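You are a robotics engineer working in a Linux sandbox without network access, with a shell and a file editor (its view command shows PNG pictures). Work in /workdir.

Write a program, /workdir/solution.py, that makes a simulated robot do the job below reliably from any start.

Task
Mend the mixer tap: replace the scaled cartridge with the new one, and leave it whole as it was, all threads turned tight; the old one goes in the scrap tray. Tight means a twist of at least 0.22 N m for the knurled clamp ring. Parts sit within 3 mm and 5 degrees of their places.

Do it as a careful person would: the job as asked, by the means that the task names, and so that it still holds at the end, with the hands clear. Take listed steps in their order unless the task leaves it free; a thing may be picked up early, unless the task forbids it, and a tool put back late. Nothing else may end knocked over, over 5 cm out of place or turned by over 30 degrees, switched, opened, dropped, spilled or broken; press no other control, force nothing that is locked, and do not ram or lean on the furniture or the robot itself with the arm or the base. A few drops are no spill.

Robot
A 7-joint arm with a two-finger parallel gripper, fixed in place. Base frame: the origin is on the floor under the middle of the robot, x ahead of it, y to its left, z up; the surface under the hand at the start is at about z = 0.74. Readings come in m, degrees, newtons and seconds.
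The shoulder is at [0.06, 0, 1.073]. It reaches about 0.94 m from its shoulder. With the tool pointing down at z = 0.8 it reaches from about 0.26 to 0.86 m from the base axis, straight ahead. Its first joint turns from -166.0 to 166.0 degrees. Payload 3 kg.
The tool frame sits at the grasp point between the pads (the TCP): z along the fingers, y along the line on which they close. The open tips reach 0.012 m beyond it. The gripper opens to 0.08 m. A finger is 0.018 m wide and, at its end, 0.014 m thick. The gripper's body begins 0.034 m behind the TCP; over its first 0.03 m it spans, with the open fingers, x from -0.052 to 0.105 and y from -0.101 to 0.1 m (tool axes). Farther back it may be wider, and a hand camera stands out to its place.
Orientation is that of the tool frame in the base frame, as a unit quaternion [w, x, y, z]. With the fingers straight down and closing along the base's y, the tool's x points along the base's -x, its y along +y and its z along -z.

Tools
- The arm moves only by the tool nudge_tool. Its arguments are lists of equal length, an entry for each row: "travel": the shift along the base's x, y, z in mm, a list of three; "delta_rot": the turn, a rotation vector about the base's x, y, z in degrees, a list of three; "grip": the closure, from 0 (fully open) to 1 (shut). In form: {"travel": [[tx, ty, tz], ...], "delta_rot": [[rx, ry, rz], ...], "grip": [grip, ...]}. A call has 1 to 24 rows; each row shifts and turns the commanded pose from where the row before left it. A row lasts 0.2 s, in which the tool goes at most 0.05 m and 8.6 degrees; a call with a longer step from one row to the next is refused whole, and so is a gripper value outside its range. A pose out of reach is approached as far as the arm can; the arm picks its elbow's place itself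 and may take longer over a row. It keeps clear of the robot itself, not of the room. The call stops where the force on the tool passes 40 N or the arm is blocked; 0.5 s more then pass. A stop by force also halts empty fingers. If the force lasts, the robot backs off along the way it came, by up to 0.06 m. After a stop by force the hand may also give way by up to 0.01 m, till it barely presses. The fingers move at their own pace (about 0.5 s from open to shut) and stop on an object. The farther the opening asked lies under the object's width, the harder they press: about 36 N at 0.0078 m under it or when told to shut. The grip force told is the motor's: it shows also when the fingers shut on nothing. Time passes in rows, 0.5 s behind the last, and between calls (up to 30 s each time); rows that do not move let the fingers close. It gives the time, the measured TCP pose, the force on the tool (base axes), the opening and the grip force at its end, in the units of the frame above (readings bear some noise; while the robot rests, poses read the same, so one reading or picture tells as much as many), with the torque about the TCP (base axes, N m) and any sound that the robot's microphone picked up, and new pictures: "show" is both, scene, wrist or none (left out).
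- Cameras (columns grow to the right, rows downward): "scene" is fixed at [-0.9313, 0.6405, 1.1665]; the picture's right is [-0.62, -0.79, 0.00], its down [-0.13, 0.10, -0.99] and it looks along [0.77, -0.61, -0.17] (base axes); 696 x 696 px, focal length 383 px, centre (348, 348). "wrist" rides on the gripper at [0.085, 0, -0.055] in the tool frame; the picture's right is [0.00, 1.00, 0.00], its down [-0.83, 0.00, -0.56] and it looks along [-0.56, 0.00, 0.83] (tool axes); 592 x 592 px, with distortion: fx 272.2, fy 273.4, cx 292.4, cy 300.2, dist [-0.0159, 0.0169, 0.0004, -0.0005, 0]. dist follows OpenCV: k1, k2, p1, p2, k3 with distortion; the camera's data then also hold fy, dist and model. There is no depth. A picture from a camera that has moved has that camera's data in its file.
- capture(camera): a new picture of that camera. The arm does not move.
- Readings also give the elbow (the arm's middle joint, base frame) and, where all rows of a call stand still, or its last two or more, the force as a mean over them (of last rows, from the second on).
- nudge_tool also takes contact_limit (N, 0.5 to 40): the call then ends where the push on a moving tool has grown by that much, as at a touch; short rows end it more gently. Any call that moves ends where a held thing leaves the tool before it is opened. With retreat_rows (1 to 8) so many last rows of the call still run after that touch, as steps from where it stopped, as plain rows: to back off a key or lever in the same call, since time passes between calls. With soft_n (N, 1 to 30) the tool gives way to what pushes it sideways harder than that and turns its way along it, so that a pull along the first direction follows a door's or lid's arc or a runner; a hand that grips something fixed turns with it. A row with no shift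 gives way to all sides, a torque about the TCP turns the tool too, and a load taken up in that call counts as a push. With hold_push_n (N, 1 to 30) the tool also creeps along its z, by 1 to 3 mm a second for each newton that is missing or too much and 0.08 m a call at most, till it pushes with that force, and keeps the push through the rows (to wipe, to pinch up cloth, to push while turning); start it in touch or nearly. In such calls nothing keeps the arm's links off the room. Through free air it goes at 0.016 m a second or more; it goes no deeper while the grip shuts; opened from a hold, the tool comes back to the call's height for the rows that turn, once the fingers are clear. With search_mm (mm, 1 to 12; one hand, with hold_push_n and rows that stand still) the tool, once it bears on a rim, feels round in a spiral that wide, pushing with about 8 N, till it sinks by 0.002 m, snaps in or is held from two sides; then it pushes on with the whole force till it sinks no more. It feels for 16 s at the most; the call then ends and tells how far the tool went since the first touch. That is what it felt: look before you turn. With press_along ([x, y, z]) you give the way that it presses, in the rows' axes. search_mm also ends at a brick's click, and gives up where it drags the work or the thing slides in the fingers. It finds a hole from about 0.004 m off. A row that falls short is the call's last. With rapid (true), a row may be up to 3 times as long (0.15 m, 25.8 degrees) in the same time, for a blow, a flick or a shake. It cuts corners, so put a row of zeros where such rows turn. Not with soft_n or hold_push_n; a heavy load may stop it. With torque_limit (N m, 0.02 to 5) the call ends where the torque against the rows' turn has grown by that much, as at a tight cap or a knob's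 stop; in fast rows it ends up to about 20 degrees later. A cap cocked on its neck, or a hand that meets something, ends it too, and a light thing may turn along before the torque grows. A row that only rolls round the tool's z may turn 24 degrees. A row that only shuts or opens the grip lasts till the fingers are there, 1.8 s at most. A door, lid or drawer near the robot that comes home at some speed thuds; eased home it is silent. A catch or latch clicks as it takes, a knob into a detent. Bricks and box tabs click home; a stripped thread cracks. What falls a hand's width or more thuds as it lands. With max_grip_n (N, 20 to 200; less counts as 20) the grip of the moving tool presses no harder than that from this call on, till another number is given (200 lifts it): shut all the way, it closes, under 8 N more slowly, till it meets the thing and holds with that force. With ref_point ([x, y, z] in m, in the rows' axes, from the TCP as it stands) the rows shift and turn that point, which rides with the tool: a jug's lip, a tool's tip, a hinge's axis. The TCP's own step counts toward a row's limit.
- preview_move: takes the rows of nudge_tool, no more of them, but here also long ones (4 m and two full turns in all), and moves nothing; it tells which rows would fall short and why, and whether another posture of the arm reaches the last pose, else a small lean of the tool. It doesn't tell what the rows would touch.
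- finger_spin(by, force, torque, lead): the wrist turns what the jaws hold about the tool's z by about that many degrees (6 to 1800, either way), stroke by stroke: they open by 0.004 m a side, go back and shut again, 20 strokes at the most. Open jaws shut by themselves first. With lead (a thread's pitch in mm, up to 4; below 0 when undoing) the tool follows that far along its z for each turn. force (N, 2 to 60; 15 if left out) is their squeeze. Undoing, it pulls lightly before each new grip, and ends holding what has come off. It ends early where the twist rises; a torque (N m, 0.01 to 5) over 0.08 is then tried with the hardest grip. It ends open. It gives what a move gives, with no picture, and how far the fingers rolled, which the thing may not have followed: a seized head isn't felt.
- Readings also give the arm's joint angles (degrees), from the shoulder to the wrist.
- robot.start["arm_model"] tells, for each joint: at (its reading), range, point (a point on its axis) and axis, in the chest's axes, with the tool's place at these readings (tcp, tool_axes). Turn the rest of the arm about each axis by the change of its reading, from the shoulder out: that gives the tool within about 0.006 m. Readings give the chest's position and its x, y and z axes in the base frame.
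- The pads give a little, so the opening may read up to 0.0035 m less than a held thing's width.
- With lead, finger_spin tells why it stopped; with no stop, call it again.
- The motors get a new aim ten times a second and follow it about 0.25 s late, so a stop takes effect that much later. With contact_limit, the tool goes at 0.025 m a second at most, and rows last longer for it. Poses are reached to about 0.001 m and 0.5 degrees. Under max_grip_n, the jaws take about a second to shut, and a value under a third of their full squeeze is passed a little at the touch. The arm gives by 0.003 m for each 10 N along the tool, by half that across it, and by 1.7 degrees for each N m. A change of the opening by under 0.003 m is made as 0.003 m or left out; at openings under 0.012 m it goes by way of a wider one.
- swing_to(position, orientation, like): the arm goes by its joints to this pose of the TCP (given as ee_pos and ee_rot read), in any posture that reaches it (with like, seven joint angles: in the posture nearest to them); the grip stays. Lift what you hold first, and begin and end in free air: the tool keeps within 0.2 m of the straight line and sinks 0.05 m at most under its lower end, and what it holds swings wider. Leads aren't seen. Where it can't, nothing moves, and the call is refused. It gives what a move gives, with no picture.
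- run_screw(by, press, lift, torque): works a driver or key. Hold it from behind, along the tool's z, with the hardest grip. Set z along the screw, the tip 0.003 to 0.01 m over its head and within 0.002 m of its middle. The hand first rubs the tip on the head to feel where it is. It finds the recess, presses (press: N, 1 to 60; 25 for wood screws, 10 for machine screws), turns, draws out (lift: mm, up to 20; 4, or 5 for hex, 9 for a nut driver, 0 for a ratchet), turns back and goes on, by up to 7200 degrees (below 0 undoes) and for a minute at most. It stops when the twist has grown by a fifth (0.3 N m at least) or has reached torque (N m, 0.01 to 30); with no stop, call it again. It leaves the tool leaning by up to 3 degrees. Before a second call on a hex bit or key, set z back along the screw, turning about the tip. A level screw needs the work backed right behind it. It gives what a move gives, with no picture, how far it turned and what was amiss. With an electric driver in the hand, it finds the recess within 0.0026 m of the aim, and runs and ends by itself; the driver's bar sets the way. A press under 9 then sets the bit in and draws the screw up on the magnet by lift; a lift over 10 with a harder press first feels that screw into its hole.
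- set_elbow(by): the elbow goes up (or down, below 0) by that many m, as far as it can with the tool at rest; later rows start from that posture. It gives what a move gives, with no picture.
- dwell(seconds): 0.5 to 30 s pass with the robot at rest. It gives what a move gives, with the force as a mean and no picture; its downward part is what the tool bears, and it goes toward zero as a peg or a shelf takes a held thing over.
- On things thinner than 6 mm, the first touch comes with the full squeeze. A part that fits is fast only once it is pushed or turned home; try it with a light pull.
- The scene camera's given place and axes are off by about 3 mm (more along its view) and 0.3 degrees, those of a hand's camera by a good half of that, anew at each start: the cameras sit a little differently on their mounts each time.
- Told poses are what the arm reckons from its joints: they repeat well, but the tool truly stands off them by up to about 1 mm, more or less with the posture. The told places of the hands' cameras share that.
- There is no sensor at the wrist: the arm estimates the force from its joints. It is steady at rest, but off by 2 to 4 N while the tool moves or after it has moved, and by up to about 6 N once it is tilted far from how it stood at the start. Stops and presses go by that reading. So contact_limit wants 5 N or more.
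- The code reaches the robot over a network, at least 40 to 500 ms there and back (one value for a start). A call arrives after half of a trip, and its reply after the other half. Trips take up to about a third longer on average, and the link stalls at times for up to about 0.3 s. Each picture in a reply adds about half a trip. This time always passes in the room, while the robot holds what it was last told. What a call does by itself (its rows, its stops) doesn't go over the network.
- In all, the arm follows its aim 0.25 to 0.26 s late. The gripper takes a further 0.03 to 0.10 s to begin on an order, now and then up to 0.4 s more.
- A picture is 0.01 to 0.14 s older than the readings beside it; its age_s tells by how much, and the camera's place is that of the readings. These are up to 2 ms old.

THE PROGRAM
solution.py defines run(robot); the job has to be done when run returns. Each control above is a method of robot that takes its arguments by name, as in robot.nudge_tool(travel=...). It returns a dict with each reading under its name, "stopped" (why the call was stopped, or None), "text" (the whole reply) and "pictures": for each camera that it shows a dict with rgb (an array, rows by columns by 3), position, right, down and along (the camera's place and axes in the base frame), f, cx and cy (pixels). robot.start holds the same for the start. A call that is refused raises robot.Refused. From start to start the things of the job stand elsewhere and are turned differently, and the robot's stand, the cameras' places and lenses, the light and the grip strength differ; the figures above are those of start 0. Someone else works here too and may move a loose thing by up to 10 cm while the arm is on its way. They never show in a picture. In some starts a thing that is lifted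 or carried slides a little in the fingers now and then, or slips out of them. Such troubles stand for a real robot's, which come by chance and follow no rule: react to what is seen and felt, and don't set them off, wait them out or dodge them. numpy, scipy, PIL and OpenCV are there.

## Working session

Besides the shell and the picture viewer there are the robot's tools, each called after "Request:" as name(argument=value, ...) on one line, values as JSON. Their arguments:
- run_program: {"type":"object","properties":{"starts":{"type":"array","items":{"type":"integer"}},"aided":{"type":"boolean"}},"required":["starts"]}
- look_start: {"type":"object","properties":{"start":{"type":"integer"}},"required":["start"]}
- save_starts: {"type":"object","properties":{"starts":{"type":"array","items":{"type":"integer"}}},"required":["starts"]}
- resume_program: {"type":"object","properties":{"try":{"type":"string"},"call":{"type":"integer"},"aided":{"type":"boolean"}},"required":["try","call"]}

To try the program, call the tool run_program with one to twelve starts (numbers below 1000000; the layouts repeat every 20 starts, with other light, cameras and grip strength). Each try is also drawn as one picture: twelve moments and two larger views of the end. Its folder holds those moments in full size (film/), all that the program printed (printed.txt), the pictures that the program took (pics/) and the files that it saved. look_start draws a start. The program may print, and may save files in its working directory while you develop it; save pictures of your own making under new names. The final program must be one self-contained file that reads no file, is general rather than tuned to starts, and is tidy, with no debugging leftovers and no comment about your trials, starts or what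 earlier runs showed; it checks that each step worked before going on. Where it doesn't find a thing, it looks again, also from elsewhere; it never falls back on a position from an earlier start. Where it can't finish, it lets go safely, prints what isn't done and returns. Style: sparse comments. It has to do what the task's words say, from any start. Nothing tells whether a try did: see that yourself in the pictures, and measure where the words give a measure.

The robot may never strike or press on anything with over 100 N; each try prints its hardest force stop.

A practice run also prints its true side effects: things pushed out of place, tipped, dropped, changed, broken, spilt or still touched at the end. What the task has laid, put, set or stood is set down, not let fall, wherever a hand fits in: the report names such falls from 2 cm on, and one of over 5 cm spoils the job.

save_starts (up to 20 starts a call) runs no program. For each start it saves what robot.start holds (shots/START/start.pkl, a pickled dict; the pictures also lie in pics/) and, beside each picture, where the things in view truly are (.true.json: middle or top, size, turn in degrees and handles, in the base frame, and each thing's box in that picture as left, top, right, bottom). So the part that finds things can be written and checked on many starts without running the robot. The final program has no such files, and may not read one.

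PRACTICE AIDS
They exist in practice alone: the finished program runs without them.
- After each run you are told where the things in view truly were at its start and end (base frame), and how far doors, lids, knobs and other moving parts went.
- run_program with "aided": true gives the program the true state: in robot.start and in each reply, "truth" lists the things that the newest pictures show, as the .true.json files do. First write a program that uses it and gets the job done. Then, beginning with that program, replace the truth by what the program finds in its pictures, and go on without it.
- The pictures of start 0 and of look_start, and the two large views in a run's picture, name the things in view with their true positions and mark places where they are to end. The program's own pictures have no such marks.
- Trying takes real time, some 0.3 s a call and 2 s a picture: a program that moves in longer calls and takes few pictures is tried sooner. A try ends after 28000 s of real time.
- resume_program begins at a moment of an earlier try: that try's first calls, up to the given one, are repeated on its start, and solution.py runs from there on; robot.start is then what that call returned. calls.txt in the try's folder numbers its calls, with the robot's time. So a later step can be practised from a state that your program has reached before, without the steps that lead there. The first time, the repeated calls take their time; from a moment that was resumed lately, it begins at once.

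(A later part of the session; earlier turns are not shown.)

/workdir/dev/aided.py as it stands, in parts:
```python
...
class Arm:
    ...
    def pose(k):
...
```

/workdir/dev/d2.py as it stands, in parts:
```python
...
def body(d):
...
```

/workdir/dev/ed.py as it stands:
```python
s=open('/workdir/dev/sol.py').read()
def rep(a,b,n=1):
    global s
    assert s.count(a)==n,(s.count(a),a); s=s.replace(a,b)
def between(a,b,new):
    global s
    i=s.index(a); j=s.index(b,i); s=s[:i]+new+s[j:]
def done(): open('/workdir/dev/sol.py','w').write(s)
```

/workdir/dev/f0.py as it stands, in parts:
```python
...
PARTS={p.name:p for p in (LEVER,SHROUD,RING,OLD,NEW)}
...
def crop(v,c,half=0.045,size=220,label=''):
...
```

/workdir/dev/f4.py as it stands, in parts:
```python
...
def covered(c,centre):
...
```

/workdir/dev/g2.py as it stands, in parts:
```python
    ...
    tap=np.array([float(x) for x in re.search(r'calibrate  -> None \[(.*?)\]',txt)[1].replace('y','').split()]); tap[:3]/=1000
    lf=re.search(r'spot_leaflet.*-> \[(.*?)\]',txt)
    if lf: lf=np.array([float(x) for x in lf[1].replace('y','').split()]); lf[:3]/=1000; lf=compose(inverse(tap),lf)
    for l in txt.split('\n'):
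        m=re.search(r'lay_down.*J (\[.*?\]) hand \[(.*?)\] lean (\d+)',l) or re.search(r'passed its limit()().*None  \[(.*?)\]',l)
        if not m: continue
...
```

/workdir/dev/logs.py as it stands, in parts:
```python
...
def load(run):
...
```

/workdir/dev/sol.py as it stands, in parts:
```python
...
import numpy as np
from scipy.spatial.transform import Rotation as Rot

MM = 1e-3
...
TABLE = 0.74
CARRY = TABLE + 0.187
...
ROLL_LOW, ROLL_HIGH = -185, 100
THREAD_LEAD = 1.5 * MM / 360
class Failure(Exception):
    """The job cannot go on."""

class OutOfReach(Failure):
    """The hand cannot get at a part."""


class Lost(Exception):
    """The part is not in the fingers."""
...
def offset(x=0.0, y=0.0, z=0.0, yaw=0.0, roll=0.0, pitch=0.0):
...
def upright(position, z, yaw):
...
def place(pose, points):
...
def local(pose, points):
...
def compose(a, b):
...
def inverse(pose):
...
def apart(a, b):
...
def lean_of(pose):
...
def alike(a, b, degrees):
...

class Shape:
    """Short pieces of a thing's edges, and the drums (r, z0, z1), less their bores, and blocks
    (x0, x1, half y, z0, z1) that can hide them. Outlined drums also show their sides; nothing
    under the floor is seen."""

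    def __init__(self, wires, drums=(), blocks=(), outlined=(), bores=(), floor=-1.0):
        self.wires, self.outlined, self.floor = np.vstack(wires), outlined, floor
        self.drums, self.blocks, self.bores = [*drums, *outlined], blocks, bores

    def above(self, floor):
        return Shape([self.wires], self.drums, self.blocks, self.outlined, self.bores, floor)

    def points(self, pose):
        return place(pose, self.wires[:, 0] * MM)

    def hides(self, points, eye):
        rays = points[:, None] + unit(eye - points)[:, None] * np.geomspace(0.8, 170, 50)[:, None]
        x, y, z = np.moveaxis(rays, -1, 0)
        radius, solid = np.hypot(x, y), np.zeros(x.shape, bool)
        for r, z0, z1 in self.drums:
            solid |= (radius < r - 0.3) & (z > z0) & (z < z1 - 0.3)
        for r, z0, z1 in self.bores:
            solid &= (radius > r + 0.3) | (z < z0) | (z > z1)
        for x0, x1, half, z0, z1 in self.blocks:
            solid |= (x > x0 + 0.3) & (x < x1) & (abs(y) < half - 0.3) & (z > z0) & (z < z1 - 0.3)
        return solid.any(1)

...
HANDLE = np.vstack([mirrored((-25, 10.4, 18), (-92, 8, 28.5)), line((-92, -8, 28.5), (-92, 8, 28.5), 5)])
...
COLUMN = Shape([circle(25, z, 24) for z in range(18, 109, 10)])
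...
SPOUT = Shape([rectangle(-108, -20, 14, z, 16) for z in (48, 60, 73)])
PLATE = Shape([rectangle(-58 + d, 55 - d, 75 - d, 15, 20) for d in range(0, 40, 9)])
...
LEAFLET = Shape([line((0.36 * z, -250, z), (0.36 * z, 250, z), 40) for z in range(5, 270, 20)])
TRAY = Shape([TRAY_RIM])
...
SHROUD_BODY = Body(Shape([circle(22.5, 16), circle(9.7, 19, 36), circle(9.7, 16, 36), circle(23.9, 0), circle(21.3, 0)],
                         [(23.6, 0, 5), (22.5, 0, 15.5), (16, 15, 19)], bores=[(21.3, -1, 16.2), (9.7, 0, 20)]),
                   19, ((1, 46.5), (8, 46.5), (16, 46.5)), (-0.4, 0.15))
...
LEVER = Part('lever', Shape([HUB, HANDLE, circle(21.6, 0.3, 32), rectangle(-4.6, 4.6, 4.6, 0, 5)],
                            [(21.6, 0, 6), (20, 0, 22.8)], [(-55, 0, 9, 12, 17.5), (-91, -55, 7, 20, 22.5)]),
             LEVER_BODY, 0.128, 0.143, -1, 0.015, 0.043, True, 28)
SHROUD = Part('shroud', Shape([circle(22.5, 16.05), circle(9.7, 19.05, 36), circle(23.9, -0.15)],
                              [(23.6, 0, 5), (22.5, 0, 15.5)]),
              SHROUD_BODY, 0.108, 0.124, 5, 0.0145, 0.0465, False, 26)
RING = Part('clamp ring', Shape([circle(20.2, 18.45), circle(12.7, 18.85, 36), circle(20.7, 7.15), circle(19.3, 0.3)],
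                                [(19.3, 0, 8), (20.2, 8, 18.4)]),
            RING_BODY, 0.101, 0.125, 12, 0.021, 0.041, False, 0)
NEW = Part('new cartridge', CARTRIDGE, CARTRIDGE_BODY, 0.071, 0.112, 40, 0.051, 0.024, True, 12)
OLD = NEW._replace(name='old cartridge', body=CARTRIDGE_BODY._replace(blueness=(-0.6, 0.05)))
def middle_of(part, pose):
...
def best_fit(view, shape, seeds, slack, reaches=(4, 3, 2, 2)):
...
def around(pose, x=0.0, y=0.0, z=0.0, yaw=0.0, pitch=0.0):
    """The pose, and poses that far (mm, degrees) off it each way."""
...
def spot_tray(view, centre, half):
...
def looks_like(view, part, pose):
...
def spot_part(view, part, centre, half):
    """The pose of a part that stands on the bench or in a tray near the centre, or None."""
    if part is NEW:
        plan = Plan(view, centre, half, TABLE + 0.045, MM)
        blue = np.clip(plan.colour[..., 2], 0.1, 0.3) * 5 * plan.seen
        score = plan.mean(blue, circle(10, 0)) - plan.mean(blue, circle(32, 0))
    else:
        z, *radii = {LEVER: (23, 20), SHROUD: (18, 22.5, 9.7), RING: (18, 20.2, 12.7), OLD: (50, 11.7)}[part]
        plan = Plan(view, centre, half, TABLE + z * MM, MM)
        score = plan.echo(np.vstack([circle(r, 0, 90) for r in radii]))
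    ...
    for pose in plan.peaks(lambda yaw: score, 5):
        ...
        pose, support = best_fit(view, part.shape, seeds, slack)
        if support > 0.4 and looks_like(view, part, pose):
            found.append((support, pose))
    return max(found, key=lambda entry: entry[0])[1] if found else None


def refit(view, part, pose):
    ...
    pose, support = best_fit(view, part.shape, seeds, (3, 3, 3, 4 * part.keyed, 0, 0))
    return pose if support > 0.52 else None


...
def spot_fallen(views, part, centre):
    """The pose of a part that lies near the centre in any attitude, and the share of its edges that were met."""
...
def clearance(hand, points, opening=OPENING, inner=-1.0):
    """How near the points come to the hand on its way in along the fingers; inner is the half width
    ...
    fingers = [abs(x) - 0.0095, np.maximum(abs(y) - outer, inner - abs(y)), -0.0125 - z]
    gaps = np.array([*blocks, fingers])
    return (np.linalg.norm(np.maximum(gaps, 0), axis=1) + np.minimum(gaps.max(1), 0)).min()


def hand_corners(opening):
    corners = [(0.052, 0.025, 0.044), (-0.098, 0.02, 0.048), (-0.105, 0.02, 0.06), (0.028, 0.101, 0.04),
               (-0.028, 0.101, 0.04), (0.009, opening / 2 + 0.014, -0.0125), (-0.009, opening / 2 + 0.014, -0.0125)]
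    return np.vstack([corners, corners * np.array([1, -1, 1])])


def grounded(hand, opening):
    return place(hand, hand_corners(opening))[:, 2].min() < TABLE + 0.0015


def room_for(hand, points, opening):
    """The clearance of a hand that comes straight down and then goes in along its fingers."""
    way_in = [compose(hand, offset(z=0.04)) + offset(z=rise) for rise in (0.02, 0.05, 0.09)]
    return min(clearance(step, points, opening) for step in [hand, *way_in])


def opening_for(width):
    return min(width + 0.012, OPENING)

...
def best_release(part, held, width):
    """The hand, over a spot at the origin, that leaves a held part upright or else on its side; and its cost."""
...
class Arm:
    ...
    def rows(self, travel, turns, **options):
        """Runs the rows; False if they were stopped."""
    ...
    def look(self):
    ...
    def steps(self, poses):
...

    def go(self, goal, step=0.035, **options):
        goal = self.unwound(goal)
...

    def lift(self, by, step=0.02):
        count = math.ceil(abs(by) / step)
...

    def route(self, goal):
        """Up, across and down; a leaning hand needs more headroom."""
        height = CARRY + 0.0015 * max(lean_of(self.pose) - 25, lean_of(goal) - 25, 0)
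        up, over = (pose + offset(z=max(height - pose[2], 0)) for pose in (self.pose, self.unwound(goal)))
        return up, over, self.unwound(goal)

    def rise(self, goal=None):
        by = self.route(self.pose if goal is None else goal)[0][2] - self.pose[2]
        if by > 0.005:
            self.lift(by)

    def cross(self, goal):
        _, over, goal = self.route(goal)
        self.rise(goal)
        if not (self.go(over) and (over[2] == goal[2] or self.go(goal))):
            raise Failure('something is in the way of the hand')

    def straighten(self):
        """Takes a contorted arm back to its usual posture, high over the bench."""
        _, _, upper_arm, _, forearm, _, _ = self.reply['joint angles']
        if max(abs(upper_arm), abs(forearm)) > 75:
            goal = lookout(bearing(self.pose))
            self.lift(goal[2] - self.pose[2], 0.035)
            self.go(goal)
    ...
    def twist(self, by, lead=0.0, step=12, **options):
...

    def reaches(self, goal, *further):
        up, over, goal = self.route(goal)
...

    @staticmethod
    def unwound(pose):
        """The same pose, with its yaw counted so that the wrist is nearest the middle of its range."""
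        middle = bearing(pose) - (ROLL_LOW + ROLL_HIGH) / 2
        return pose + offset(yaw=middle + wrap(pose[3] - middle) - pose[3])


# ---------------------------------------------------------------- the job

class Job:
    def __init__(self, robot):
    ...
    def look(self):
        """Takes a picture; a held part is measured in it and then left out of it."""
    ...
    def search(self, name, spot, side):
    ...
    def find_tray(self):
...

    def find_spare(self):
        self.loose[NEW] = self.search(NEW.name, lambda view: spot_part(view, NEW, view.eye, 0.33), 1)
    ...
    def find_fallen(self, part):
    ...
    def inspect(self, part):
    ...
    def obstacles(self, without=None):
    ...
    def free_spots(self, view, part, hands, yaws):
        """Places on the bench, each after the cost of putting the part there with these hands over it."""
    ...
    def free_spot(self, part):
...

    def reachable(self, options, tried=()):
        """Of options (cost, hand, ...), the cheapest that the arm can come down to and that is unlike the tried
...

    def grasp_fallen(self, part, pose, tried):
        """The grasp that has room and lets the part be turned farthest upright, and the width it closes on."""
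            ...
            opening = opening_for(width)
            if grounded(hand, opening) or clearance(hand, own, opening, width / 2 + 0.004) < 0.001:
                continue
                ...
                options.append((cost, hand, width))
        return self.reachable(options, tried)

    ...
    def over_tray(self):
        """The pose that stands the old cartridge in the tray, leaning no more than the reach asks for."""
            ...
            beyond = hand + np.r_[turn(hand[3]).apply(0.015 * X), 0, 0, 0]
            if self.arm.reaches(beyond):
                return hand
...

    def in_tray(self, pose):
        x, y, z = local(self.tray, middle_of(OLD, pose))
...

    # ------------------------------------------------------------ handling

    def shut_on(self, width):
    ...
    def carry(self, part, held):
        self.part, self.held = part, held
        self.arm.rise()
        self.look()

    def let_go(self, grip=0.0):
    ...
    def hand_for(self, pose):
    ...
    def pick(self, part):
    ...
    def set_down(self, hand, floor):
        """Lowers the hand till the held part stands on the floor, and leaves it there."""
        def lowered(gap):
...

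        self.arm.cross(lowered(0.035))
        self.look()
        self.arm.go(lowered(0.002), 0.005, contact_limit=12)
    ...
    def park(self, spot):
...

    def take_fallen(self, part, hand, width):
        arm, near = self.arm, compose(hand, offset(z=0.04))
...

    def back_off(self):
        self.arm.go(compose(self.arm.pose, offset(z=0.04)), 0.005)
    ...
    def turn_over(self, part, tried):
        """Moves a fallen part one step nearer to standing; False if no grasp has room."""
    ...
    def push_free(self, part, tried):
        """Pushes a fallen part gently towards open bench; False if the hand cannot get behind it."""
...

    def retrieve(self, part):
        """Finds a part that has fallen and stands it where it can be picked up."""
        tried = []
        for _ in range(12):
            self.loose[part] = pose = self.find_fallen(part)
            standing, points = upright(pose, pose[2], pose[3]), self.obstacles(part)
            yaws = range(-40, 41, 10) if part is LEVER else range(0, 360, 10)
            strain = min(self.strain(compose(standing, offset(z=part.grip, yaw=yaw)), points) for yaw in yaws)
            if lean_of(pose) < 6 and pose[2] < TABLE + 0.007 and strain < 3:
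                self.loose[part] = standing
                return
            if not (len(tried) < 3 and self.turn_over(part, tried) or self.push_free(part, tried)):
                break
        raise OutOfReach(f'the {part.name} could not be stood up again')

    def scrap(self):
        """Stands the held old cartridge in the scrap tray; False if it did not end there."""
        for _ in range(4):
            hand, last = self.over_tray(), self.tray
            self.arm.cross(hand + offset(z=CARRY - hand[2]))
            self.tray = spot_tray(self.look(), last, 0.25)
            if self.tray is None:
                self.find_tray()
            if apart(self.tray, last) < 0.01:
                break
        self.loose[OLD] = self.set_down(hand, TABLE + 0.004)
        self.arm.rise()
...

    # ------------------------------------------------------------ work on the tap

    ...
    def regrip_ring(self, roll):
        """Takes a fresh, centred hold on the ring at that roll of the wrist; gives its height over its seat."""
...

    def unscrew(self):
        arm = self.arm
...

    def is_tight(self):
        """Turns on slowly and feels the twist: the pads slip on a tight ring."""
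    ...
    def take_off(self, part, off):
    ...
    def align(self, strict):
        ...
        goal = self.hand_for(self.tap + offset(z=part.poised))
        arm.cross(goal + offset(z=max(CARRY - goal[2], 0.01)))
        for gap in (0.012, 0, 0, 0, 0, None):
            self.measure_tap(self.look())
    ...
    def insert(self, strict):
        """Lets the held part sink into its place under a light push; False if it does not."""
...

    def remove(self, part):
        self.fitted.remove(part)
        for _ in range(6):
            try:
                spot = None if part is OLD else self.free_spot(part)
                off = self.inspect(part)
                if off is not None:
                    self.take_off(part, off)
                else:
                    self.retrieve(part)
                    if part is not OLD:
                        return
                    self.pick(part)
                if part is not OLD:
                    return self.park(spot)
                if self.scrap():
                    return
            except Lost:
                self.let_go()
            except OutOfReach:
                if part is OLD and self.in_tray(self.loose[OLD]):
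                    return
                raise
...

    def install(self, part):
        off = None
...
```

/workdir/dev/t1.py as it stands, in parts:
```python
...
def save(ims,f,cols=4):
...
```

```bash
cd /workdir; cat > dev/g3.py <<'EOF'
from g1 import *
def P6(s):
    h=np.array([float(x) for x in s.replace('y','').split()]); h[:3]/=1000; return h
for run,ts in (('023_start24',[160.9]),('023_start25',[277.2,332.8,416.6,501.1]),('023_start33',[1193.4,266.8,532.3,748.7]),('023_start23',[464.7])):
    txt=open(f'/workdir/runs/{run}/printed.txt').read(); L=load(run)
    lf=re.search(r'spot_leaflet.*-> \[(.*?)\]',txt); lf=lf and P6(lf[1])
    for t in ts:
        e=[e for e in L if e['o']['time']<t][-1]; tap=e['tap']
        l=[l for l in txt.split('\n') if l.strip().startswith('%.1f'%t) and ('!' in l or 'lay_down' in l)][0]
        h=P6(re.search(r'\[([-\d. ]+ y[-\d. ]+)\]',l)[1])
        out=[]
        for n,s,p in [('plate',PLATE,tap),('spout',SPOUT,tap),('col',COLUMN,tap),('tray',TRAY,e['tray']),('leaf',LEAFLET,lf)]+[(k,{x.name:x for x in (LEVER,SHROUD,RING,NEW,OLD)}[k].shape,v) for k,v in e['loose'].items() if k!=e['part']]:
            if p is None: continue
            pts=s.points(p); c=clearance(h,pts); 
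            if c<0.04:
                i=np.argmin([clearance(h,q[None]) for q in pts]); out.append('%s %.0f at %s'%(n,c*1000,np.round(local(h,pts[i])*1000).astype(int)))
        print(run,t,out,'leaflet',None if lf is None else np.round(compose(inverse(tap),lf)[[0,1,3]],2), e['tag'])
EOF
cd dev; python3 g3.py; ls ../runs/023_start25 ../runs/023_start25/film; grep -n "" ../runs/023_start25/calls.txt | tail -12 | cut -c1-200
```

```text
023_start24 160.9 ['spout -2 at [  13 -101   41]', 'lever 39 at [73 92 54]'] leaflet [ 0.12 -0.06  5.65] take_fallen/turn_over/retrieve
023_start25 277.2 ['spout 27 at [ 58 116 201]', 'col 14 at [ 76  65 272]', 'tray -4 at [49 21 67]', 'leaf 29 at [ 91 -65 538]'] leaflet [ 0.13  0.   -7.76] take_fallen/turn_over/retrieve
023_start25 332.8 ['tray -4 at [43 20 45]', 'leaf 5 at [ 18 108 457]'] leaflet [ 0.13  0.   -7.76] take_fallen/turn_over/retrieve
023_start25 416.6 ['col 38 at [100 -53 289]', 'tray -5 at [ 48 -16  51]'] leaflet [ 0.13  0.   -7.76] take_fallen/turn_over/retrieve
023_start25 501.1 ['spout -5 at [ 12 -98  43]', 'lever 34 at [81  9 21]'] leaflet [ 0.13  0.   -7.76] take_fallen/turn_over/retrieve
023_start33 1193.4 ['plate 38 at [ 87 -90 124]', 'spout -3 at [ 59 -20 168]', 'col 6 at [  40 -101  226]', 'tray -7 at [ 14 -96  42]'] leaflet [  0.14  -0.   -11.31] take_fallen/turn_over/retrieve
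023_start33 266.8 ['plate 37 at [ 97 -74 145]', 'spout -6 at [ 56  -5 190]', 'col 5 at [ 58 -67 264]', 'tray -9 at [ 25 -74  51]'] leaflet [  0.14  -0.   -11.31] take_fallen/turn_over/retrieve
023_start33 532.3 ['spout 3 at [ 65  15 231]', 'col -6 at [ 54 -56 287]', 'tray -10 at [ 22 -78  45]'] leaflet [  0.14  -0.   -11.31] take_fallen/turn_over/retrieve
023_start33 748.7 ['spout -3 at [ 59 -11 190]', 'col 15 at [ 64 -77 255]', 'tray -5 at [ 29 -75  49]'] leaflet [  0.14  -0.   -11.31] take_fallen/turn_over/retrieve
023_start23 464.7 ['plate 20 at [-43  94  17]', 'spout 12 at [ 32 108  25]', 'shroud 14 at [-63 -39  38]'] leaflet [  0.13  -0.08 -13.05] take_fallen/turn_over/retrieve
../runs/023_start25:
calls.txt
film
film.png
log.pkl
pics
printed.txt
solution.py

../runs/023_start25/film:
00_0s.png
01_26s.png
02_46s.png
03_71s.png
04_114s.png
05_147s.png
06_197s.png
07_232s.png
08_296s.png
09_373s.png
10_438s.png
11_521s.png
230:230 503.3 s nudge_tool
231:231 506.0 s nudge_tool
232:232 506.8 s nudge_tool
233:233 508.4 s nudge_tool
234:234 509.8 s nudge_tool
235:235 510.6 s nudge_tool
236:236 512.6 s nudge_tool
237:237 514.8 s nudge_tool
238:238 516.4 s nudge_tool
239:239 517.5 s nudge_tool
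240:240 518.3 s nudge_tool
241:241 521.3 s nudge_tool
```

```bash
cd /workdir; cat > dev/g4.py <<'EOF'
from f4 import *
L=load('023_start33'); ims=[]
for n in (46,133,172):
    es=L[n-4:n]; c=np.array([e['T'][NAME['shroud']]['centre'] for e in es if NAME['shroud'] in e['T']][0])
    views=[mk(e,e['mount']) for e in es]
    q,s=spot_fallen(views,SHROUD,c); print(q,s,middle_of(SHROUD,q)-c)
    for v in views:
        im,M=crop(v,c,0.04,400); ims.append(im)
save(ims,'/tmp/a.png',4)
EOF
cd dev; OMP_NUM_THREADS=1 python3 g4.py
```

```text
[ 0.59  0.01  0.76  2.43 87.23 11.36] 0.4058496739717717 [ 0.  0. -0.]
[  0.64  -0.04   0.76   0.39 -62.89  62.35] 0.463706739078337 [0. 0. 0.]
[ 0.56  0.03  0.77 28.83 86.33 21.13] 0.42529021617313073 [-0.  0.  0.]
```

View /tmp/a.png

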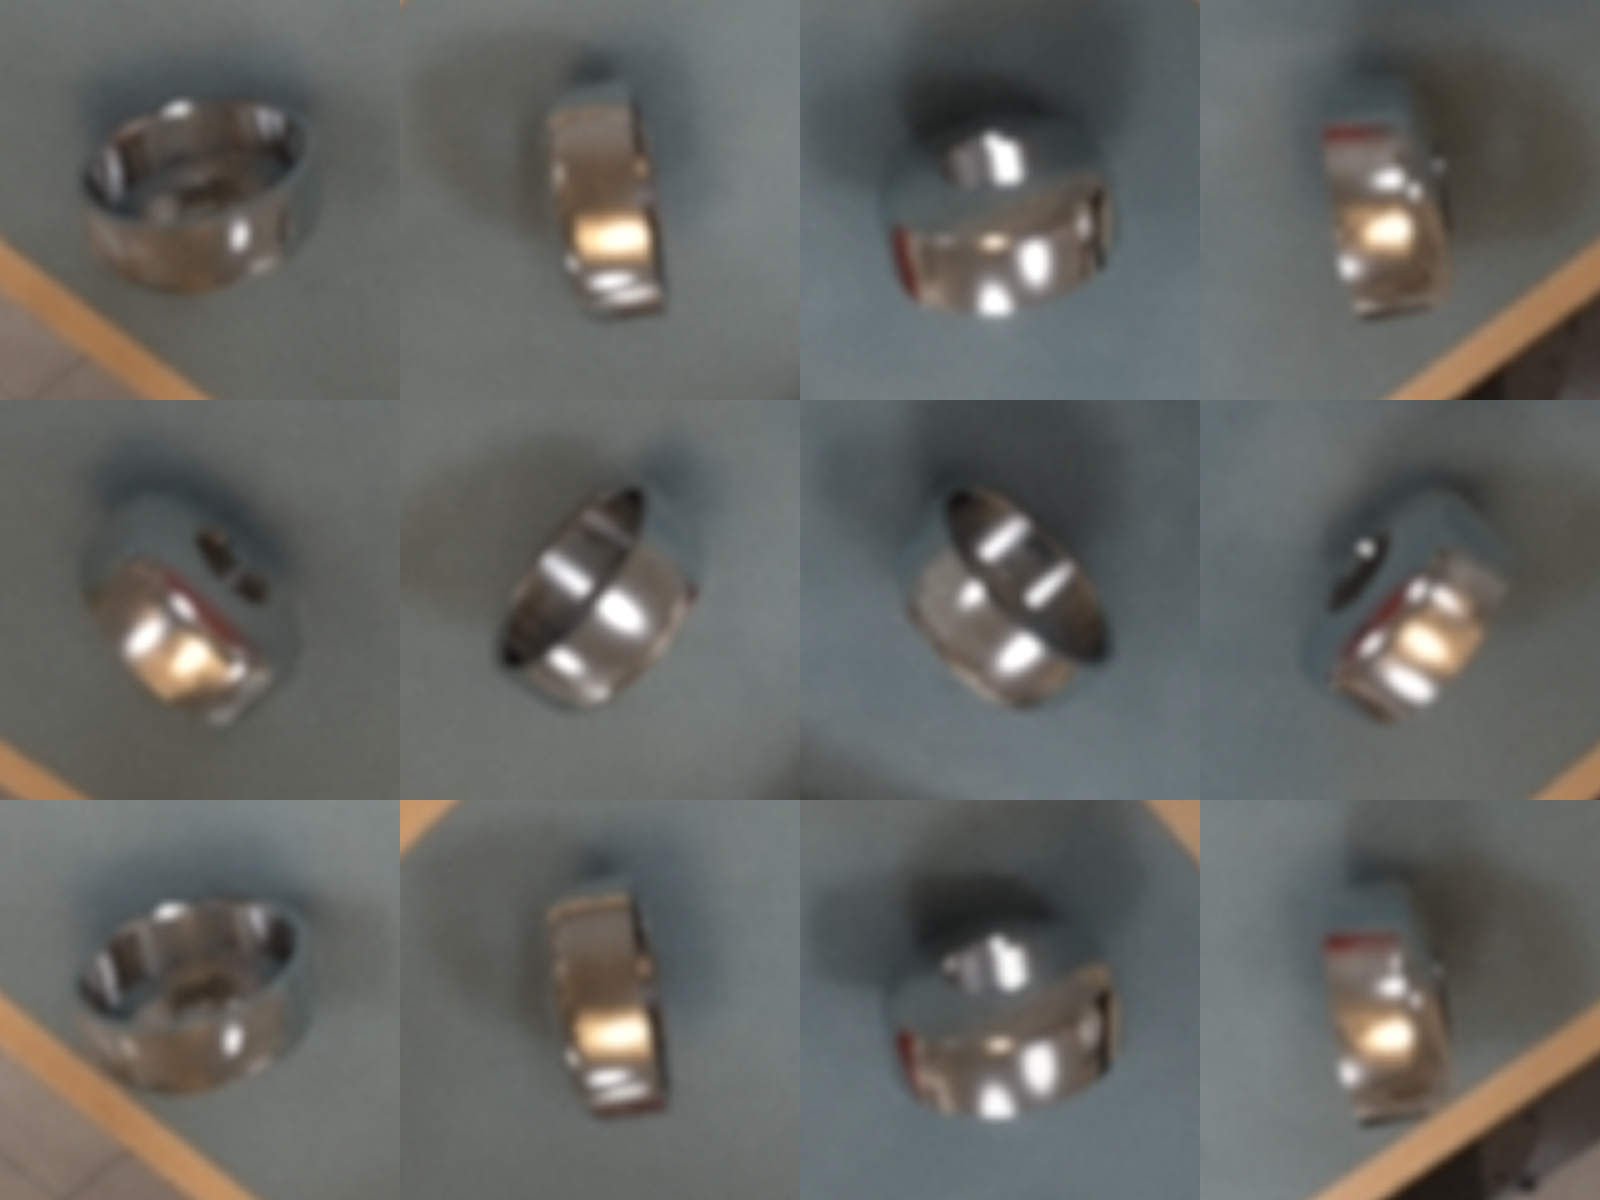

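```bash
cd /workdir; python3 - <<'EOF'
import sys; sys.path.insert(0,'dev')
from ed import *
rep("""                         [(23.6, 0, 5), (22.5, 0, 15.5), (16, 15, 19)], bores=[(21.3, -1, 16.2), (9.7, 0, 20)]),""",
"""                         [(23.6, 0, 5), (16, 15, 19)], outlined=[(23, 0, 15.5)], bores=[(21.3, -1, 16.2), (9.7, 0, 20)]),""")
done()
EOF
cat > dev/g5.py <<'EOF'
from f4 import *
import re,glob
out=[]; f0=sol.fit; LOG=[]
def fit2(views,shape,*a,**k):
    r=f0(views,shape,*a,**k); LOG.append((shape,r)); return r
sol.fit=fit2
for f in sorted(glob.glob('/workdir/runs/02[23]*/printed.txt'))[int(sys.argv[1])::2]:
    run=f.split('/')[3]; L=load(run)
    for l in open(f):
        m=re.search(r'survey (.*) at \[(.*?)\] -> .* #(\d+) ?(TRUE \[(.*?)\] tilt (\d+))?',l)
        if not m: continue
        part=PARTS[m[1]]; n=int(m[3]); es=L[n-4:n]; tap=es[0]['tap']; centre=place(tap,np.array(m[2].split(),float)*MM)
        views=covered(dict(close=es,mount=es[0]['mount'],tap=tap),centre); LOG.clear()
        q,s=spot_fallen(views,part,centre)
        T={}
        for e in es: T.update(e['T'])
        out.append(dict(run=run,n=n,part=part.name,centre=centre,tap=tap,tray=es[0]['tray'],q=q,s=s,all=[r for sh,r in LOG if part is not LEVER or sh is part.shape],t=T.get(NAME[part.name])))
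        pickle.dump(out,open(f'/tmp/S{sys.argv[1]}.pkl','wb'))
EOF
cd dev; export OMP_NUM_THREADS=1; grep -c "survey" ../runs/02[23]*/printed.txt | tr '\n' ' '; (nohup python3 g5.py 0 >/tmp/g50.log 2>&1 &); (nohup python3 g5.py 1 >/tmp/g51.log 2>&1 &); sleep 5; cat /tmp/g5?.log
```

```text
../runs/022_start20/printed.txt:10 ../runs/022_start21/printed.txt:10 ../runs/022_start22/printed.txt:7 ../runs/023_start22/printed.txt:7 ../runs/023_start23/printed.txt:7 ../runs/023_start24/printed.txt:1 ../runs/023_start25/printed.txt:9 ../runs/023_start26/printed.txt:10 ../runs/023_start27/printed.txt:5 ../runs/023_start28/printed.txt:3 ../runs/023_start29/printed.txt:5 ../runs/023_start30/printed.txt:8 ../runs/023_start31/printed.txt:8 ../runs/023_start32/printed.txt:7 ../runs/023_start33/printed.txt:40 
```

```bash
cd /workdir; cp dev/sol.py dev/sol_v2b.py; python3 - <<'EOF'
import sys; sys.path.insert(0,'dev')
from ed import *
rep("from scipy.spatial.transform import Rotation as Rot\n","from scipy.spatial import cKDTree\nfrom scipy.spatial.transform import Rotation as Rot\n")
rep('''class OutOfReach(Failure):
    """The hand cannot get at a part."""


''','')
rep("return pose if support > 0.52 else None","return pose if support > 0.45 else None")
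rep("if support > 0.4 and looks_like(view, part, pose):\n            found","if support > 0.4 and pose[2] > TABLE - 0.008 and looks_like(view, part, pose):\n            found")
# unseen points
between('class Shape:','    def hides(','''class Shape:
    """Short pieces of a thing's edges, and the drums (r, z0, z1), less their bores, and blocks
    (x0, x1, half y, z0, z1) that can hide them. Outlined drums also show their sides; nothing
    under the floor is seen, and the underside only takes up room."""

    def __init__(self, wires, drums=(), blocks=(), outlined=(), bores=(), underside=(), floor=-1.0):
        self.wires, self.outlined, self.floor = np.vstack(wires), outlined, floor
        self.drums, self.blocks, self.bores = [*drums, *outlined], blocks, bores
        self.bulk = np.vstack([self.wires, *underside])[:, 0] * MM

    def above(self, floor):
        return Shape([self.wires], self.drums, self.blocks, self.outlined, self.bores, floor=floor)

    def points(self, pose):
        return place(pose, self.bulk)

''')
rep("""[(21.6, 0, 6), (20, 0, 22.8)], [(-55, 0, 9, 12, 17.5), (-91, -55, 7, 20, 22.5)]),""",
"""[(21.6, 0, 6), (20, 0, 22.8)], [(-55, 0, 9, 12, 17.5), (-91, -55, 7, 20, 22.5)],
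                            underside=[HANDLE - 8 * Z]),""")
rep("""    gaps = np.array([*blocks, fingers])
    return (np.linalg.norm(np.maximum(gaps, 0), axis=1) + np.minimum(gaps.max(1), 0)).min()
""","""    gaps = np.array([*blocks, fingers])
    forearm = np.linalg.norm(points - place(hand, 0.21 * Z) - 0.06 * Z, axis=1).min() - 0.125
    return min((np.linalg.norm(np.maximum(gaps, 0), axis=1) + np.minimum(gaps.max(1), 0)).min(), forearm)
""")
between('def hand_corners(','def opening_for(','''def hand_corners(opening):
    corners = [(0.052, 0.025, 0.044), (-0.098, 0.02, 0.048), (-0.105, 0.02, 0.06), (0.028, 0.101, 0.04),
               (-0.028, 0.101, 0.04), (0.009, opening / 2 + 0.014, -0.0125), (-0.009, opening / 2 + 0.014, -0.0125)]
    return np.vstack([corners, corners * np.array([1, -1, 1])])


def ground_clearance(hand, opening):
    return place(hand, hand_corners(opening))[:, 2].min() - TABLE


def room_for(hand, points, opening):
    """The clearance of a hand that comes straight down, or down and then in along its fingers."""
    way_in = [compose(hand, offset(z=0.04)) + offset(z=rise) for rise in (0.02, 0.05, 0.09)]
    return min(clearance(step, points, opening) for step in [hand, hand + offset(z=0.02), *way_in])


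''')
rep("if grounded(hand, opening) or clearance(","if ground_clearance(hand, opening) < 0.0015 or clearance(")
between("    def route(self, goal):","    def straighten(",'''    def route(self, goal):
        """Up, across and down; a leaning hand needs more headroom."""
        height = CARRY + 0.0015 * max(lean_of(self.pose) - 25, lean_of(goal) - 25, 0)
        up, over = (pose + offset(z=max(height - pose[2], 0)) for pose in (self.pose, self.unwound(goal)))
        return [*self.between(up, over, 0.035), self.unwound(goal)]

    def follow(self, way):
        """Goes straight up to the first pose, along the way, and straight down to the last."""
        if way[0][2] - self.pose[2] > 0.005:
            self.lift(way[0][2] - self.pose[2])
        across = [self.pose, *way[1:-1]]
        if not (self.rows(*self.steps(across)) and (way[-2][2] == way[-1][2] or self.go(way[-1]))):
            raise Failure('something is in the way of the hand')

    def cross(self, goal):
        self.follow(self.route(goal))

    def rise(self):
        by = self.route(self.pose)[0][2] - self.pose[2]
        if by > 0.005:
            self.lift(by)

''')
between("    def go(self, goal","    def lift(",'''    @staticmethod
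    def between(start, goal, step):
        change = goal - start
        count = math.ceil(max(np.linalg.norm(change[:3]) / step, np.linalg.norm(change[3:]) / 7, 1))
        return np.linspace(start, goal, count + 1)

    def go(self, goal, step=0.035, **options):
        return self.rows(*self.steps(self.between(self.pose, self.unwound(goal), step)), **options)

''')
between("    def reaches(self","    @staticmethod\n    def unwound",'''    def reaches(self, way):
        travel, turns = self.steps([self.pose, *way[:-3:len(way) // 8 + 1], *way[-3:]])
        reply = self.robot.preview_move(travel=(travel / MM).tolist(), delta_rot=turns.tolist(),
                                        grip=[self.grip] * len(travel))
        return 'would fall short' not in reply

''')
done()
EOF
cat /tmp/g5?.log; python3 -c "
import pickle
print([len(pickle.load(open(f'/tmp/S{k}.pkl','rb'))) for k in (0,1)])"; grep -h "spot_tray" runs/019*/printed.txt runs/023*/printed.txt | cut -c1-150 | head -50
```

```text
[20, 18]
  28.9 spot_tray [652.2 247.6 740.2 y44.9 0.0 0.0] 0.5000 -> [799.0 37.2 740.0 y68.7 0.0 0.0] sup 0.76 #8
 195.7   spot_tray [799.0 37.2 740.0 y68.7 0.0 0.0] 0.2500 -> [797.9 38.6 740.0 y69.2 0.0 0.0] sup 0.70 #32
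 207.8   spot_tray [797.9 38.6 740.0 y69.2 0.0 0.0] 0.2500 -> [797.9 38.3 740.0 y69.1 0.0 0.0] sup 0.72 #34
  29.0 spot_tray [212.7 -616.7 740.1 y315.2 0.0 0.0] 0.5000 -> [2.0 -717.4 740.0 y160.1 0.0 0.0] sup 0.71 #8
 196.0   spot_tray [2.0 -717.4 740.0 y160.1 0.0 0.0] 0.2500 -> [3.4 -718.8 740.0 y160.3 0.0 0.0] sup 0.66 #32
 208.2   spot_tray [3.4 -718.8 740.0 y160.3 0.0 0.0] 0.2500 -> [3.4 -718.9 740.0 y160.2 0.0 0.0] sup 0.69 #34
  36.5 spot_tray [686.1 143.5 740.2 y44.8 0.0 0.0] 0.5000 -> [798.6 -62.4 740.0 y42.2 0.0 0.0] sup 0.72 #8
 248.9   spot_tray [798.6 -62.4 740.0 y42.2 0.0 0.0] 0.2500 -> [797.1 -60.5 740.0 y42.1 0.0 0.0] sup 0.73 #32
 265.9   spot_tray [797.1 -60.5 740.0 y42.1 0.0 0.0] 0.2500 -> [798.8 -60.8 740.0 y44.0 0.0 0.0] sup 0.71 #34
  36.2 spot_tray [617.1 284.8 740.3 y45.0 0.0 0.0] 0.5000 -> [715.4 27.2 740.0 y29.0 0.0 0.0] sup 0.80 #8
 245.1   spot_tray [715.4 27.2 740.0 y29.0 0.0 0.0] 0.2500 -> [714.6 27.2 740.0 y27.8 0.0 0.0] sup 0.71 #32
 260.8   spot_tray [714.6 27.2 740.0 y27.8 0.0 0.0] 0.2500 -> [714.7 28.9 740.0 y28.8 0.0 0.0] sup 0.73 #34
  31.1 spot_tray [652.1 178.2 740.4 y45.2 0.0 0.0] 0.5000 -> [779.6 -58.7 740.0 y68.5 0.0 0.0] sup 0.70 #8
 215.4   spot_tray [779.6 -58.7 740.0 y68.5 0.0 0.0] 0.2500 -> [782.8 -58.0 740.0 y68.6 0.0 0.0] sup 0.67 #32
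 229.2   spot_tray [782.8 -58.0 740.0 y68.6 0.0 0.0] 0.2500 -> [782.8 -58.0 740.0 y68.6 0.0 0.0] sup 0.70 #34
  29.1 spot_tray [757.6 212.8 740.4 y45.1 0.0 0.0] 0.5000 -> [934.1 12.8 740.0 y47.7 0.0 0.0] sup 0.70 #8
 196.8   spot_tray [934.1 12.8 740.0 y47.7 0.0 0.0] 0.2500 -> [933.1 14.6 740.0 y47.5 0.0 0.0] sup 0.66 #32
 208.6   spot_tray [933.1 14.6 740.0 y47.5 0.0 0.0] 0.2500 -> [935.5 13.9 740.0 y47.6 0.0 0.0] sup 0.67 #34
  53.3 spot_tray [652.5 178.8 740.2 y45.2 0.0 0.0] 0.5000 -> [769.7 -84.2 740.0 y32.3 0.0 0.0] sup 0.68 #12
 244.2   spot_tray [769.7 -84.2 740.0 y32.3 0.0 0.0] 0.2500 -> [769.4 -84.1 740.0 y32.0 0.0 0.0] sup 0.65 #36
 258.2   spot_tray [769.4 -84.1 740.0 y32.0 0.0 0.0] 0.2500 -> [770.9 -86.1 740.0 y32.2 0.0 0.0] sup 0.65 #38
  51.6 spot_tray [652.1 178.5 740.2 y45.2 0.0 0.0] 0.5000 -> [808.0 -55.8 740.0 y72.5 0.0 0.0] sup 0.73 #12
 239.3   spot_tray [808.0 -55.8 740.0 y72.5 0.0 0.0] 0.2500 -> [806.8 -53.6 740.0 y72.6 0.0 0.0] sup 0.72 #36
 253.3   spot_tray [806.8 -53.6 740.0 y72.6 0.0 0.0] 0.2500 -> [809.5 -54.6 740.0 y72.4 0.0 0.0] sup 0.73 #38
  29.3 spot_tray [722.5 249.6 740.2 y45.1 0.0 0.0] 0.5000 -> [866.7 82.1 740.0 y60.7 0.0 0.0] sup 0.75 #8
  30.6 spot_tray [616.6 285.1 740.2 y45.1 0.0 0.0] 0.5000 -> [745.6 91.4 740.0 y56.2 0.0 0.0] sup 0.75 #8
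 212.3   spot_tray [745.6 91.4 740.0 y56.2 0.0 0.0] 0.2500 -> [747.0 91.1 740.0 y56.4 0.0 0.0] sup 0.65 #34
 224.4   spot_tray [747.0 91.1 740.0 y56.4 0.0 0.0] 0.2500 -> [749.8 89.3 740.0 y56.4 0.0 0.0] sup 0.65 #36
  27.9 spot_tray [687.0 213.0 739.9 y45.1 0.0 0.0] 0.5000 -> [813.6 -18.3 740.0 y78.3 0.0 0.0] sup 0.78 #8
 196.3   spot_tray [813.6 -18.3 740.0 y78.3 0.0 0.0] 0.2500 -> [812.0 -16.8 740.0 y78.3 0.0 0.0] sup 0.70 #34
 208.6   spot_tray [812.0 -16.8 740.0 y78.3 0.0 0.0] 0.2500 -> [814.5 -17.1 740.0 y78.3 0.0 0.0] sup 0.72 #36
  29.9 spot_tray [616.5 284.2 739.4 y45.0 0.0 0.0] 0.5000 -> [747.8 35.5 740.0 y17.1 0.0 0.0] sup 0.83 #8
 202.8   spot_tray [747.8 35.5 740.0 y17.1 0.0 0.0] 0.2500 -> [746.7 36.6 740.0 y16.5 0.0 0.0] sup 0.73 #32
 215.4   spot_tray [746.7 36.6 740.0 y16.5 0.0 0.0] 0.2500 -> [747.2 36.6 740.0 y16.6 0.0 0.0] sup 0.74 #34
  32.5 spot_tray [616.6 355.2 740.5 y45.2 0.0 0.0] 0.5000 -> [775.6 138.4 740.0 y76.0 0.0 0.0] sup 0.79 #8
 260.1   spot_tray [775.6 138.4 740.0 y76.0 0.0 0.0] 0.2500 -> [775.6 143.3 740.0 y75.8 0.0 0.0] sup 0.74 #39
 274.3   spot_tray [775.6 143.3 740.0 y75.8 0.0 0.0] 0.2500 -> [775.1 140.8 740.0 y75.8 0.0 0.0] sup 0.74 #41
  29.2 spot_tray [652.2 247.6 740.1 y44.9 0.0 0.0] 0.5000 -> [799.0 37.5 740.0 y68.9 0.0 0.0] sup 0.75 #8
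 344.5   spot_tray [799.0 37.5 740.0 y68.9 0.0 0.0] 0.2500 -> [797.7 39.3 740.0 y69.3 0.0 0.0] sup 0.69 #53
 356.5   spot_tray [797.7 39.3 740.0 y69.3 0.0 0.0] 0.2500 -> [797.6 38.9 740.0 y69.2 0.0 0.0] sup 0.70 #55
  31.9 spot_tray [336.6 536.4 740.4 y90.1 0.0 0.0] 0.5000 -> [582.7 479.8 740.0 y62.2 0.0 0.0] sup 0.70 #8
  29.5 spot_tray [212.7 -616.7 740.1 y315.2 0.0 0.0] 0.5000 -> [1.8 -717.6 740.0 y160.1 0.0 0.0] sup 0.71 #8
  36.8 spot_tray [686.2 143.4 740.4 y44.9 0.0 0.0] 0.5000 -> [798.6 -62.0 740.0 y42.2 0.0 0.0] sup 0.74 #8
 460.1   spot_tray [798.6 -62.0 740.0 y42.2 0.0 0.0] 0.2500 -> [798.4 -61.7 740.0 y42.6 0.0 0.0] sup 0.70 #56
 475.7   spot_tray [798.4 -61.7 740.0 y42.6 0.0 0.0] 0.2500 -> [798.5 -61.8 740.0 y42.6 0.0 0.0] sup 0.70 #58
  36.1 spot_tray [617.1 284.8 740.4 y45.0 0.0 0.0] 0.5000 -> [715.5 27.3 740.0 y29.0 0.0 0.0] sup 0.80 #8
 270.4   spot_tray [715.5 27.3 740.0 y29.0 0.0 0.0] 0.2500 -> [714.4 27.1 740.0 y27.7 0.0 0.0] sup 0.73 #36
 286.6   spot_tray [714.4 27.1 740.0 y27.7 0.0 0.0] 0.2500 -> [714.4 27.4 740.0 y27.5 0.0 0.0] sup 0.72 #38
  31.1 spot_tray [652.0 178.3 740.4 y45.1 0.0 0.0] 0.5000 -> [779.1 -58.3 740.0 y68.5 0.0 0.0] sup 0.70 #8
  29.5 spot_tray [757.6 212.9 740.4 y45.1 0.0 0.0] 0.5000 -> [933.0 12.7 740.0 y47.5 0.0 0.0] sup 0.70 #8
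```

```bash
cd /workdir; python3 - <<'EOF'
import sys; sys.path.insert(0,'dev')
from ed import *
rep("        across = [self.pose, *way[1:-1]]\n","        across = [*self.between(self.pose, way[1], 0.045), *way[2:-1]]\n")
between("    def reachable(self","    def grasp_fallen(",'''    def way_to(self, goal):
        """The poses by which the held part gets to the goal, no higher than the things on the way ask for."""
        goal, points = Arm.unwound(goal), self.obstacles(self.part)
        way = Arm.between(self.arm.pose, goal, 0.02)
        for hand in way:
            own = self.part.shape.points(compose(hand, self.held))
            below = points[cKDTree(own[:, :2]).query(points[:, :2])[0] < 0.025]
            hand[2] += max(below[:, 2].max(initial=TABLE + 0.012) + 0.02 - own[:, 2].min(), 0)
            while min(clearance(hand, points, self.span), ground_clearance(hand, self.span)) < 0.018:
                hand[2] += 0.005
        heights = np.minimum(np.maximum.accumulate(way[:, 2]), np.maximum.accumulate(way[::-1, 2])[::-1])
        rows = np.arange(len(way))
        way[:, 2] = (heights - 0.025 * abs(rows - rows[:, None])).max(1)
        return [*way, goal]

    def reachable(self, options, way, tried=()):
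        """Of options (cost, hand, ...), the cheapest that the arm can reach by way(hand) and that is unlike
        the tried hands, or None."""
        tried = list(tried)
        for option in sorted(options, key=lambda entry: entry[0]):
            hand = option[1]
            if len(tried) < 60 and not any(apart(hand, other) < 0.04 and alike(hand, other, 12) for other in tried):
                if self.arm.reaches(way(hand)):
                    return option[1:]
                tried.append(hand)
        return None

    def way_in(self, hand):
        return [*self.arm.route(compose(hand, offset(z=0.04))), Arm.unwound(hand)]

''')
rep("return self.reachable(options, tried)","return self.reachable(options, self.way_in, tried)",2)
rep("if self.arm.reaches(beyond):","if self.arm.reaches(self.arm.route(beyond)):")
rep("""        self.part, self.held = part, held
        self.arm.rise()
        self.look()
""","""        self.part, self.held = part, held
        self.arm.lift(np.clip(CARRY - self.arm.pose[2], 0.005, 0.035))
        self.look()
""")
rep("        self.arm.cross(lowered(0.035))\n","        self.arm.follow(self.way_to(lowered(0.035)))\n")
rep("        arm.cross(goal + offset(z=max(CARRY - goal[2], 0.01)))\n","        arm.follow(self.way_to(goal + offset(z=max(CARRY - goal[2], 0.01))))\n")
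between("    def take_fallen(self","    def back_off(",'''    def measure_fallen(self):
        view = self.arm.look()
        if abs(self.arm.width - self.span) > 0.006:
            raise Lost
        seeds = [compose(hand, self.held) for hand in around(view.hand, 4, 0, 4, 0, 10)]
        seen, support = best_fit(view, self.part.body.core, seeds, (2, 2, 2, 0, 3, 3), (6, 4, 3, 2))
        if support > 0.45:
            self.held = compose(inverse(view.hand), seen)

    def take_fallen(self, part, hand, width):
        arm, near = self.arm, compose(hand, offset(z=0.04))
        arm.cross(near)
        arm.go(hand, 0.004, contact_limit=10)
        if np.linalg.norm(arm.pose[:3] - hand[:3]) > 0.004:
            raise Lost
        self.shut_on(width)
        self.part, self.held = part, compose(inverse(arm.pose), self.loose[part])
        arm.go(near, 0.006)
        self.measure_fallen()

    def lay_down(self, bench):
        """Lowers the held part to a free spot near by, turned towards upright."""
        arm, part, points = self.arm, self.part, self.obstacles(self.part)
        release = best_release(part, self.held, self.span)[0]
        lying = lean_of(compose(release, self.held)) > 60
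        next_hand = release * [1, 1, 1, 1, -1, -1] if lying else offset(z=part.grip)
        options = []
        for cost, spot in self.free_spots(bench, part, [release, next_hand], range(0, 360, 20)):
            hand = Arm.unwound(compose(spot, release))
            if room_for(hand, points, opening_for(self.span)) > 0.012:
                options.append((cost + 10 * apart(hand, arm.pose) + abs(hand[3] - arm.pose[3]) / 150, hand))
        choice = self.reachable(options, self.way_to)
        if choice is None:
            raise Failure(f'there is no place to put the {part.name}')
        target = compose(choice[0], self.held)
        arm.follow(self.way_to(choice[0] + offset(z=0.02)))
        self.measure_fallen()
        hand = self.hand_for(target)
        hand[2] += max(0.0015 - ground_clearance(hand, self.span), 0)
        arm.go(hand + offset(z=0.014), 0.005)
        arm.go(hand + offset(z=-0.002), 0.002, contact_limit=6)

''')
between("    def retrieve(self","    def scrap(",'''    def retrieve(self, part):
        """Finds a part that has fallen and stands it where it can be picked up; False if it can stay."""
        tried = []
        for _ in range(20):
            self.loose[part] = pose = self.find_fallen(part)
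            if part is OLD and self.scrapped():
                return False
            standing, points = upright(pose, pose[2], pose[3]), self.obstacles(part)
            yaws = range(-40, 41, 10) if part is LEVER else range(0, 360, 10)
            strain = min(self.strain(compose(standing, offset(z=part.grip, yaw=yaw)), points) for yaw in yaws)
            if lean_of(pose) < 6 and pose[2] < TABLE + 0.007 and strain < 3:
                self.loose[part] = standing
                return True
            if not (len(tried) < 3 and self.turn_over(part, tried) or self.push_free(part, tried)):
                break
        raise Failure(f'the {part.name} could not be stood up again')

''')
between("    def scrap(","    # ------------------------------------------------------------ work on the tap",'''    def scrap(self):
        """Stands the held old cartridge in the scrap tray."""
        for _ in range(4):
            hand, last = self.over_tray(), self.tray
            self.arm.cross(hand + offset(z=CARRY - hand[2]))
            self.check_tray()
            if apart(self.tray, last) < 0.01:
                break
        self.loose[OLD] = self.set_down(hand, TABLE + 0.004)

''')
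rep('''    def find_spare(self):''','''    def check_tray(self):
        self.arm.rise()
        self.tray = spot_tray(self.look(), self.tray, 0.25)
        if self.tray is None:
            self.find_tray()

    def find_spare(self):''')
between("    def in_tray(self","    # ------------------------------------------------------------ handling",'''    def scrapped(self):
        self.check_tray()
        x, y, z = local(self.tray, middle_of(OLD, self.loose[OLD]))
        return abs(x) < 0.055 and abs(y) < 0.065 and z < 0.042

''')
between("    def unscrew(self","    def is_tight(",'''    def comes_off(self):
        arm, before = self.arm, self.arm.pose[2]
        arm.lift(0.005, 0.002)
        free = arm.pose[2] - before > 0.0035
        if not free:
            arm.lift(-0.005)
        return free

    def unscrew(self):
        arm = self.arm
        for stroke in range(9):
            rise = self.regrip_ring(ROLL_HIGH)
            if stroke == 0 and rise > 0.003 and self.comes_off():
                return
            arm.twist(arm.roll - ROLL_LOW, THREAD_LEAD, torque_limit=0.35 if rise > 0.003 else 2)
            if rise > 0.002 and self.comes_off():
                return
        raise Failure('the clamp ring does not come off')

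''')
between("    def remove(self","    def install(",'''    def remove(self, part):
        self.fitted.remove(part)
        for _ in range(7):
            try:
                spot = None if part is OLD else self.free_spot(part)
                off = self.inspect(part)
                if off is not None:
                    self.take_off(part, off)
                elif self.retrieve(part) and part is OLD:
                    self.pick(part)
                else:
                    return
                if part is not OLD:
                    return self.park(spot)
                self.scrap()
                if self.scrapped():
                    return
            except Lost:
                self.let_go()
        raise Failure(f'the {part.name} could not be removed')

''')
done()
EOF
sleep 420; python3 -c "
import pickle
print([len(pickle.load(open(f'/tmp/S{k}.pkl','rb'))) for k in (0,1)])"; pgrep -f g5.py
```

```text
[91, 46]
```

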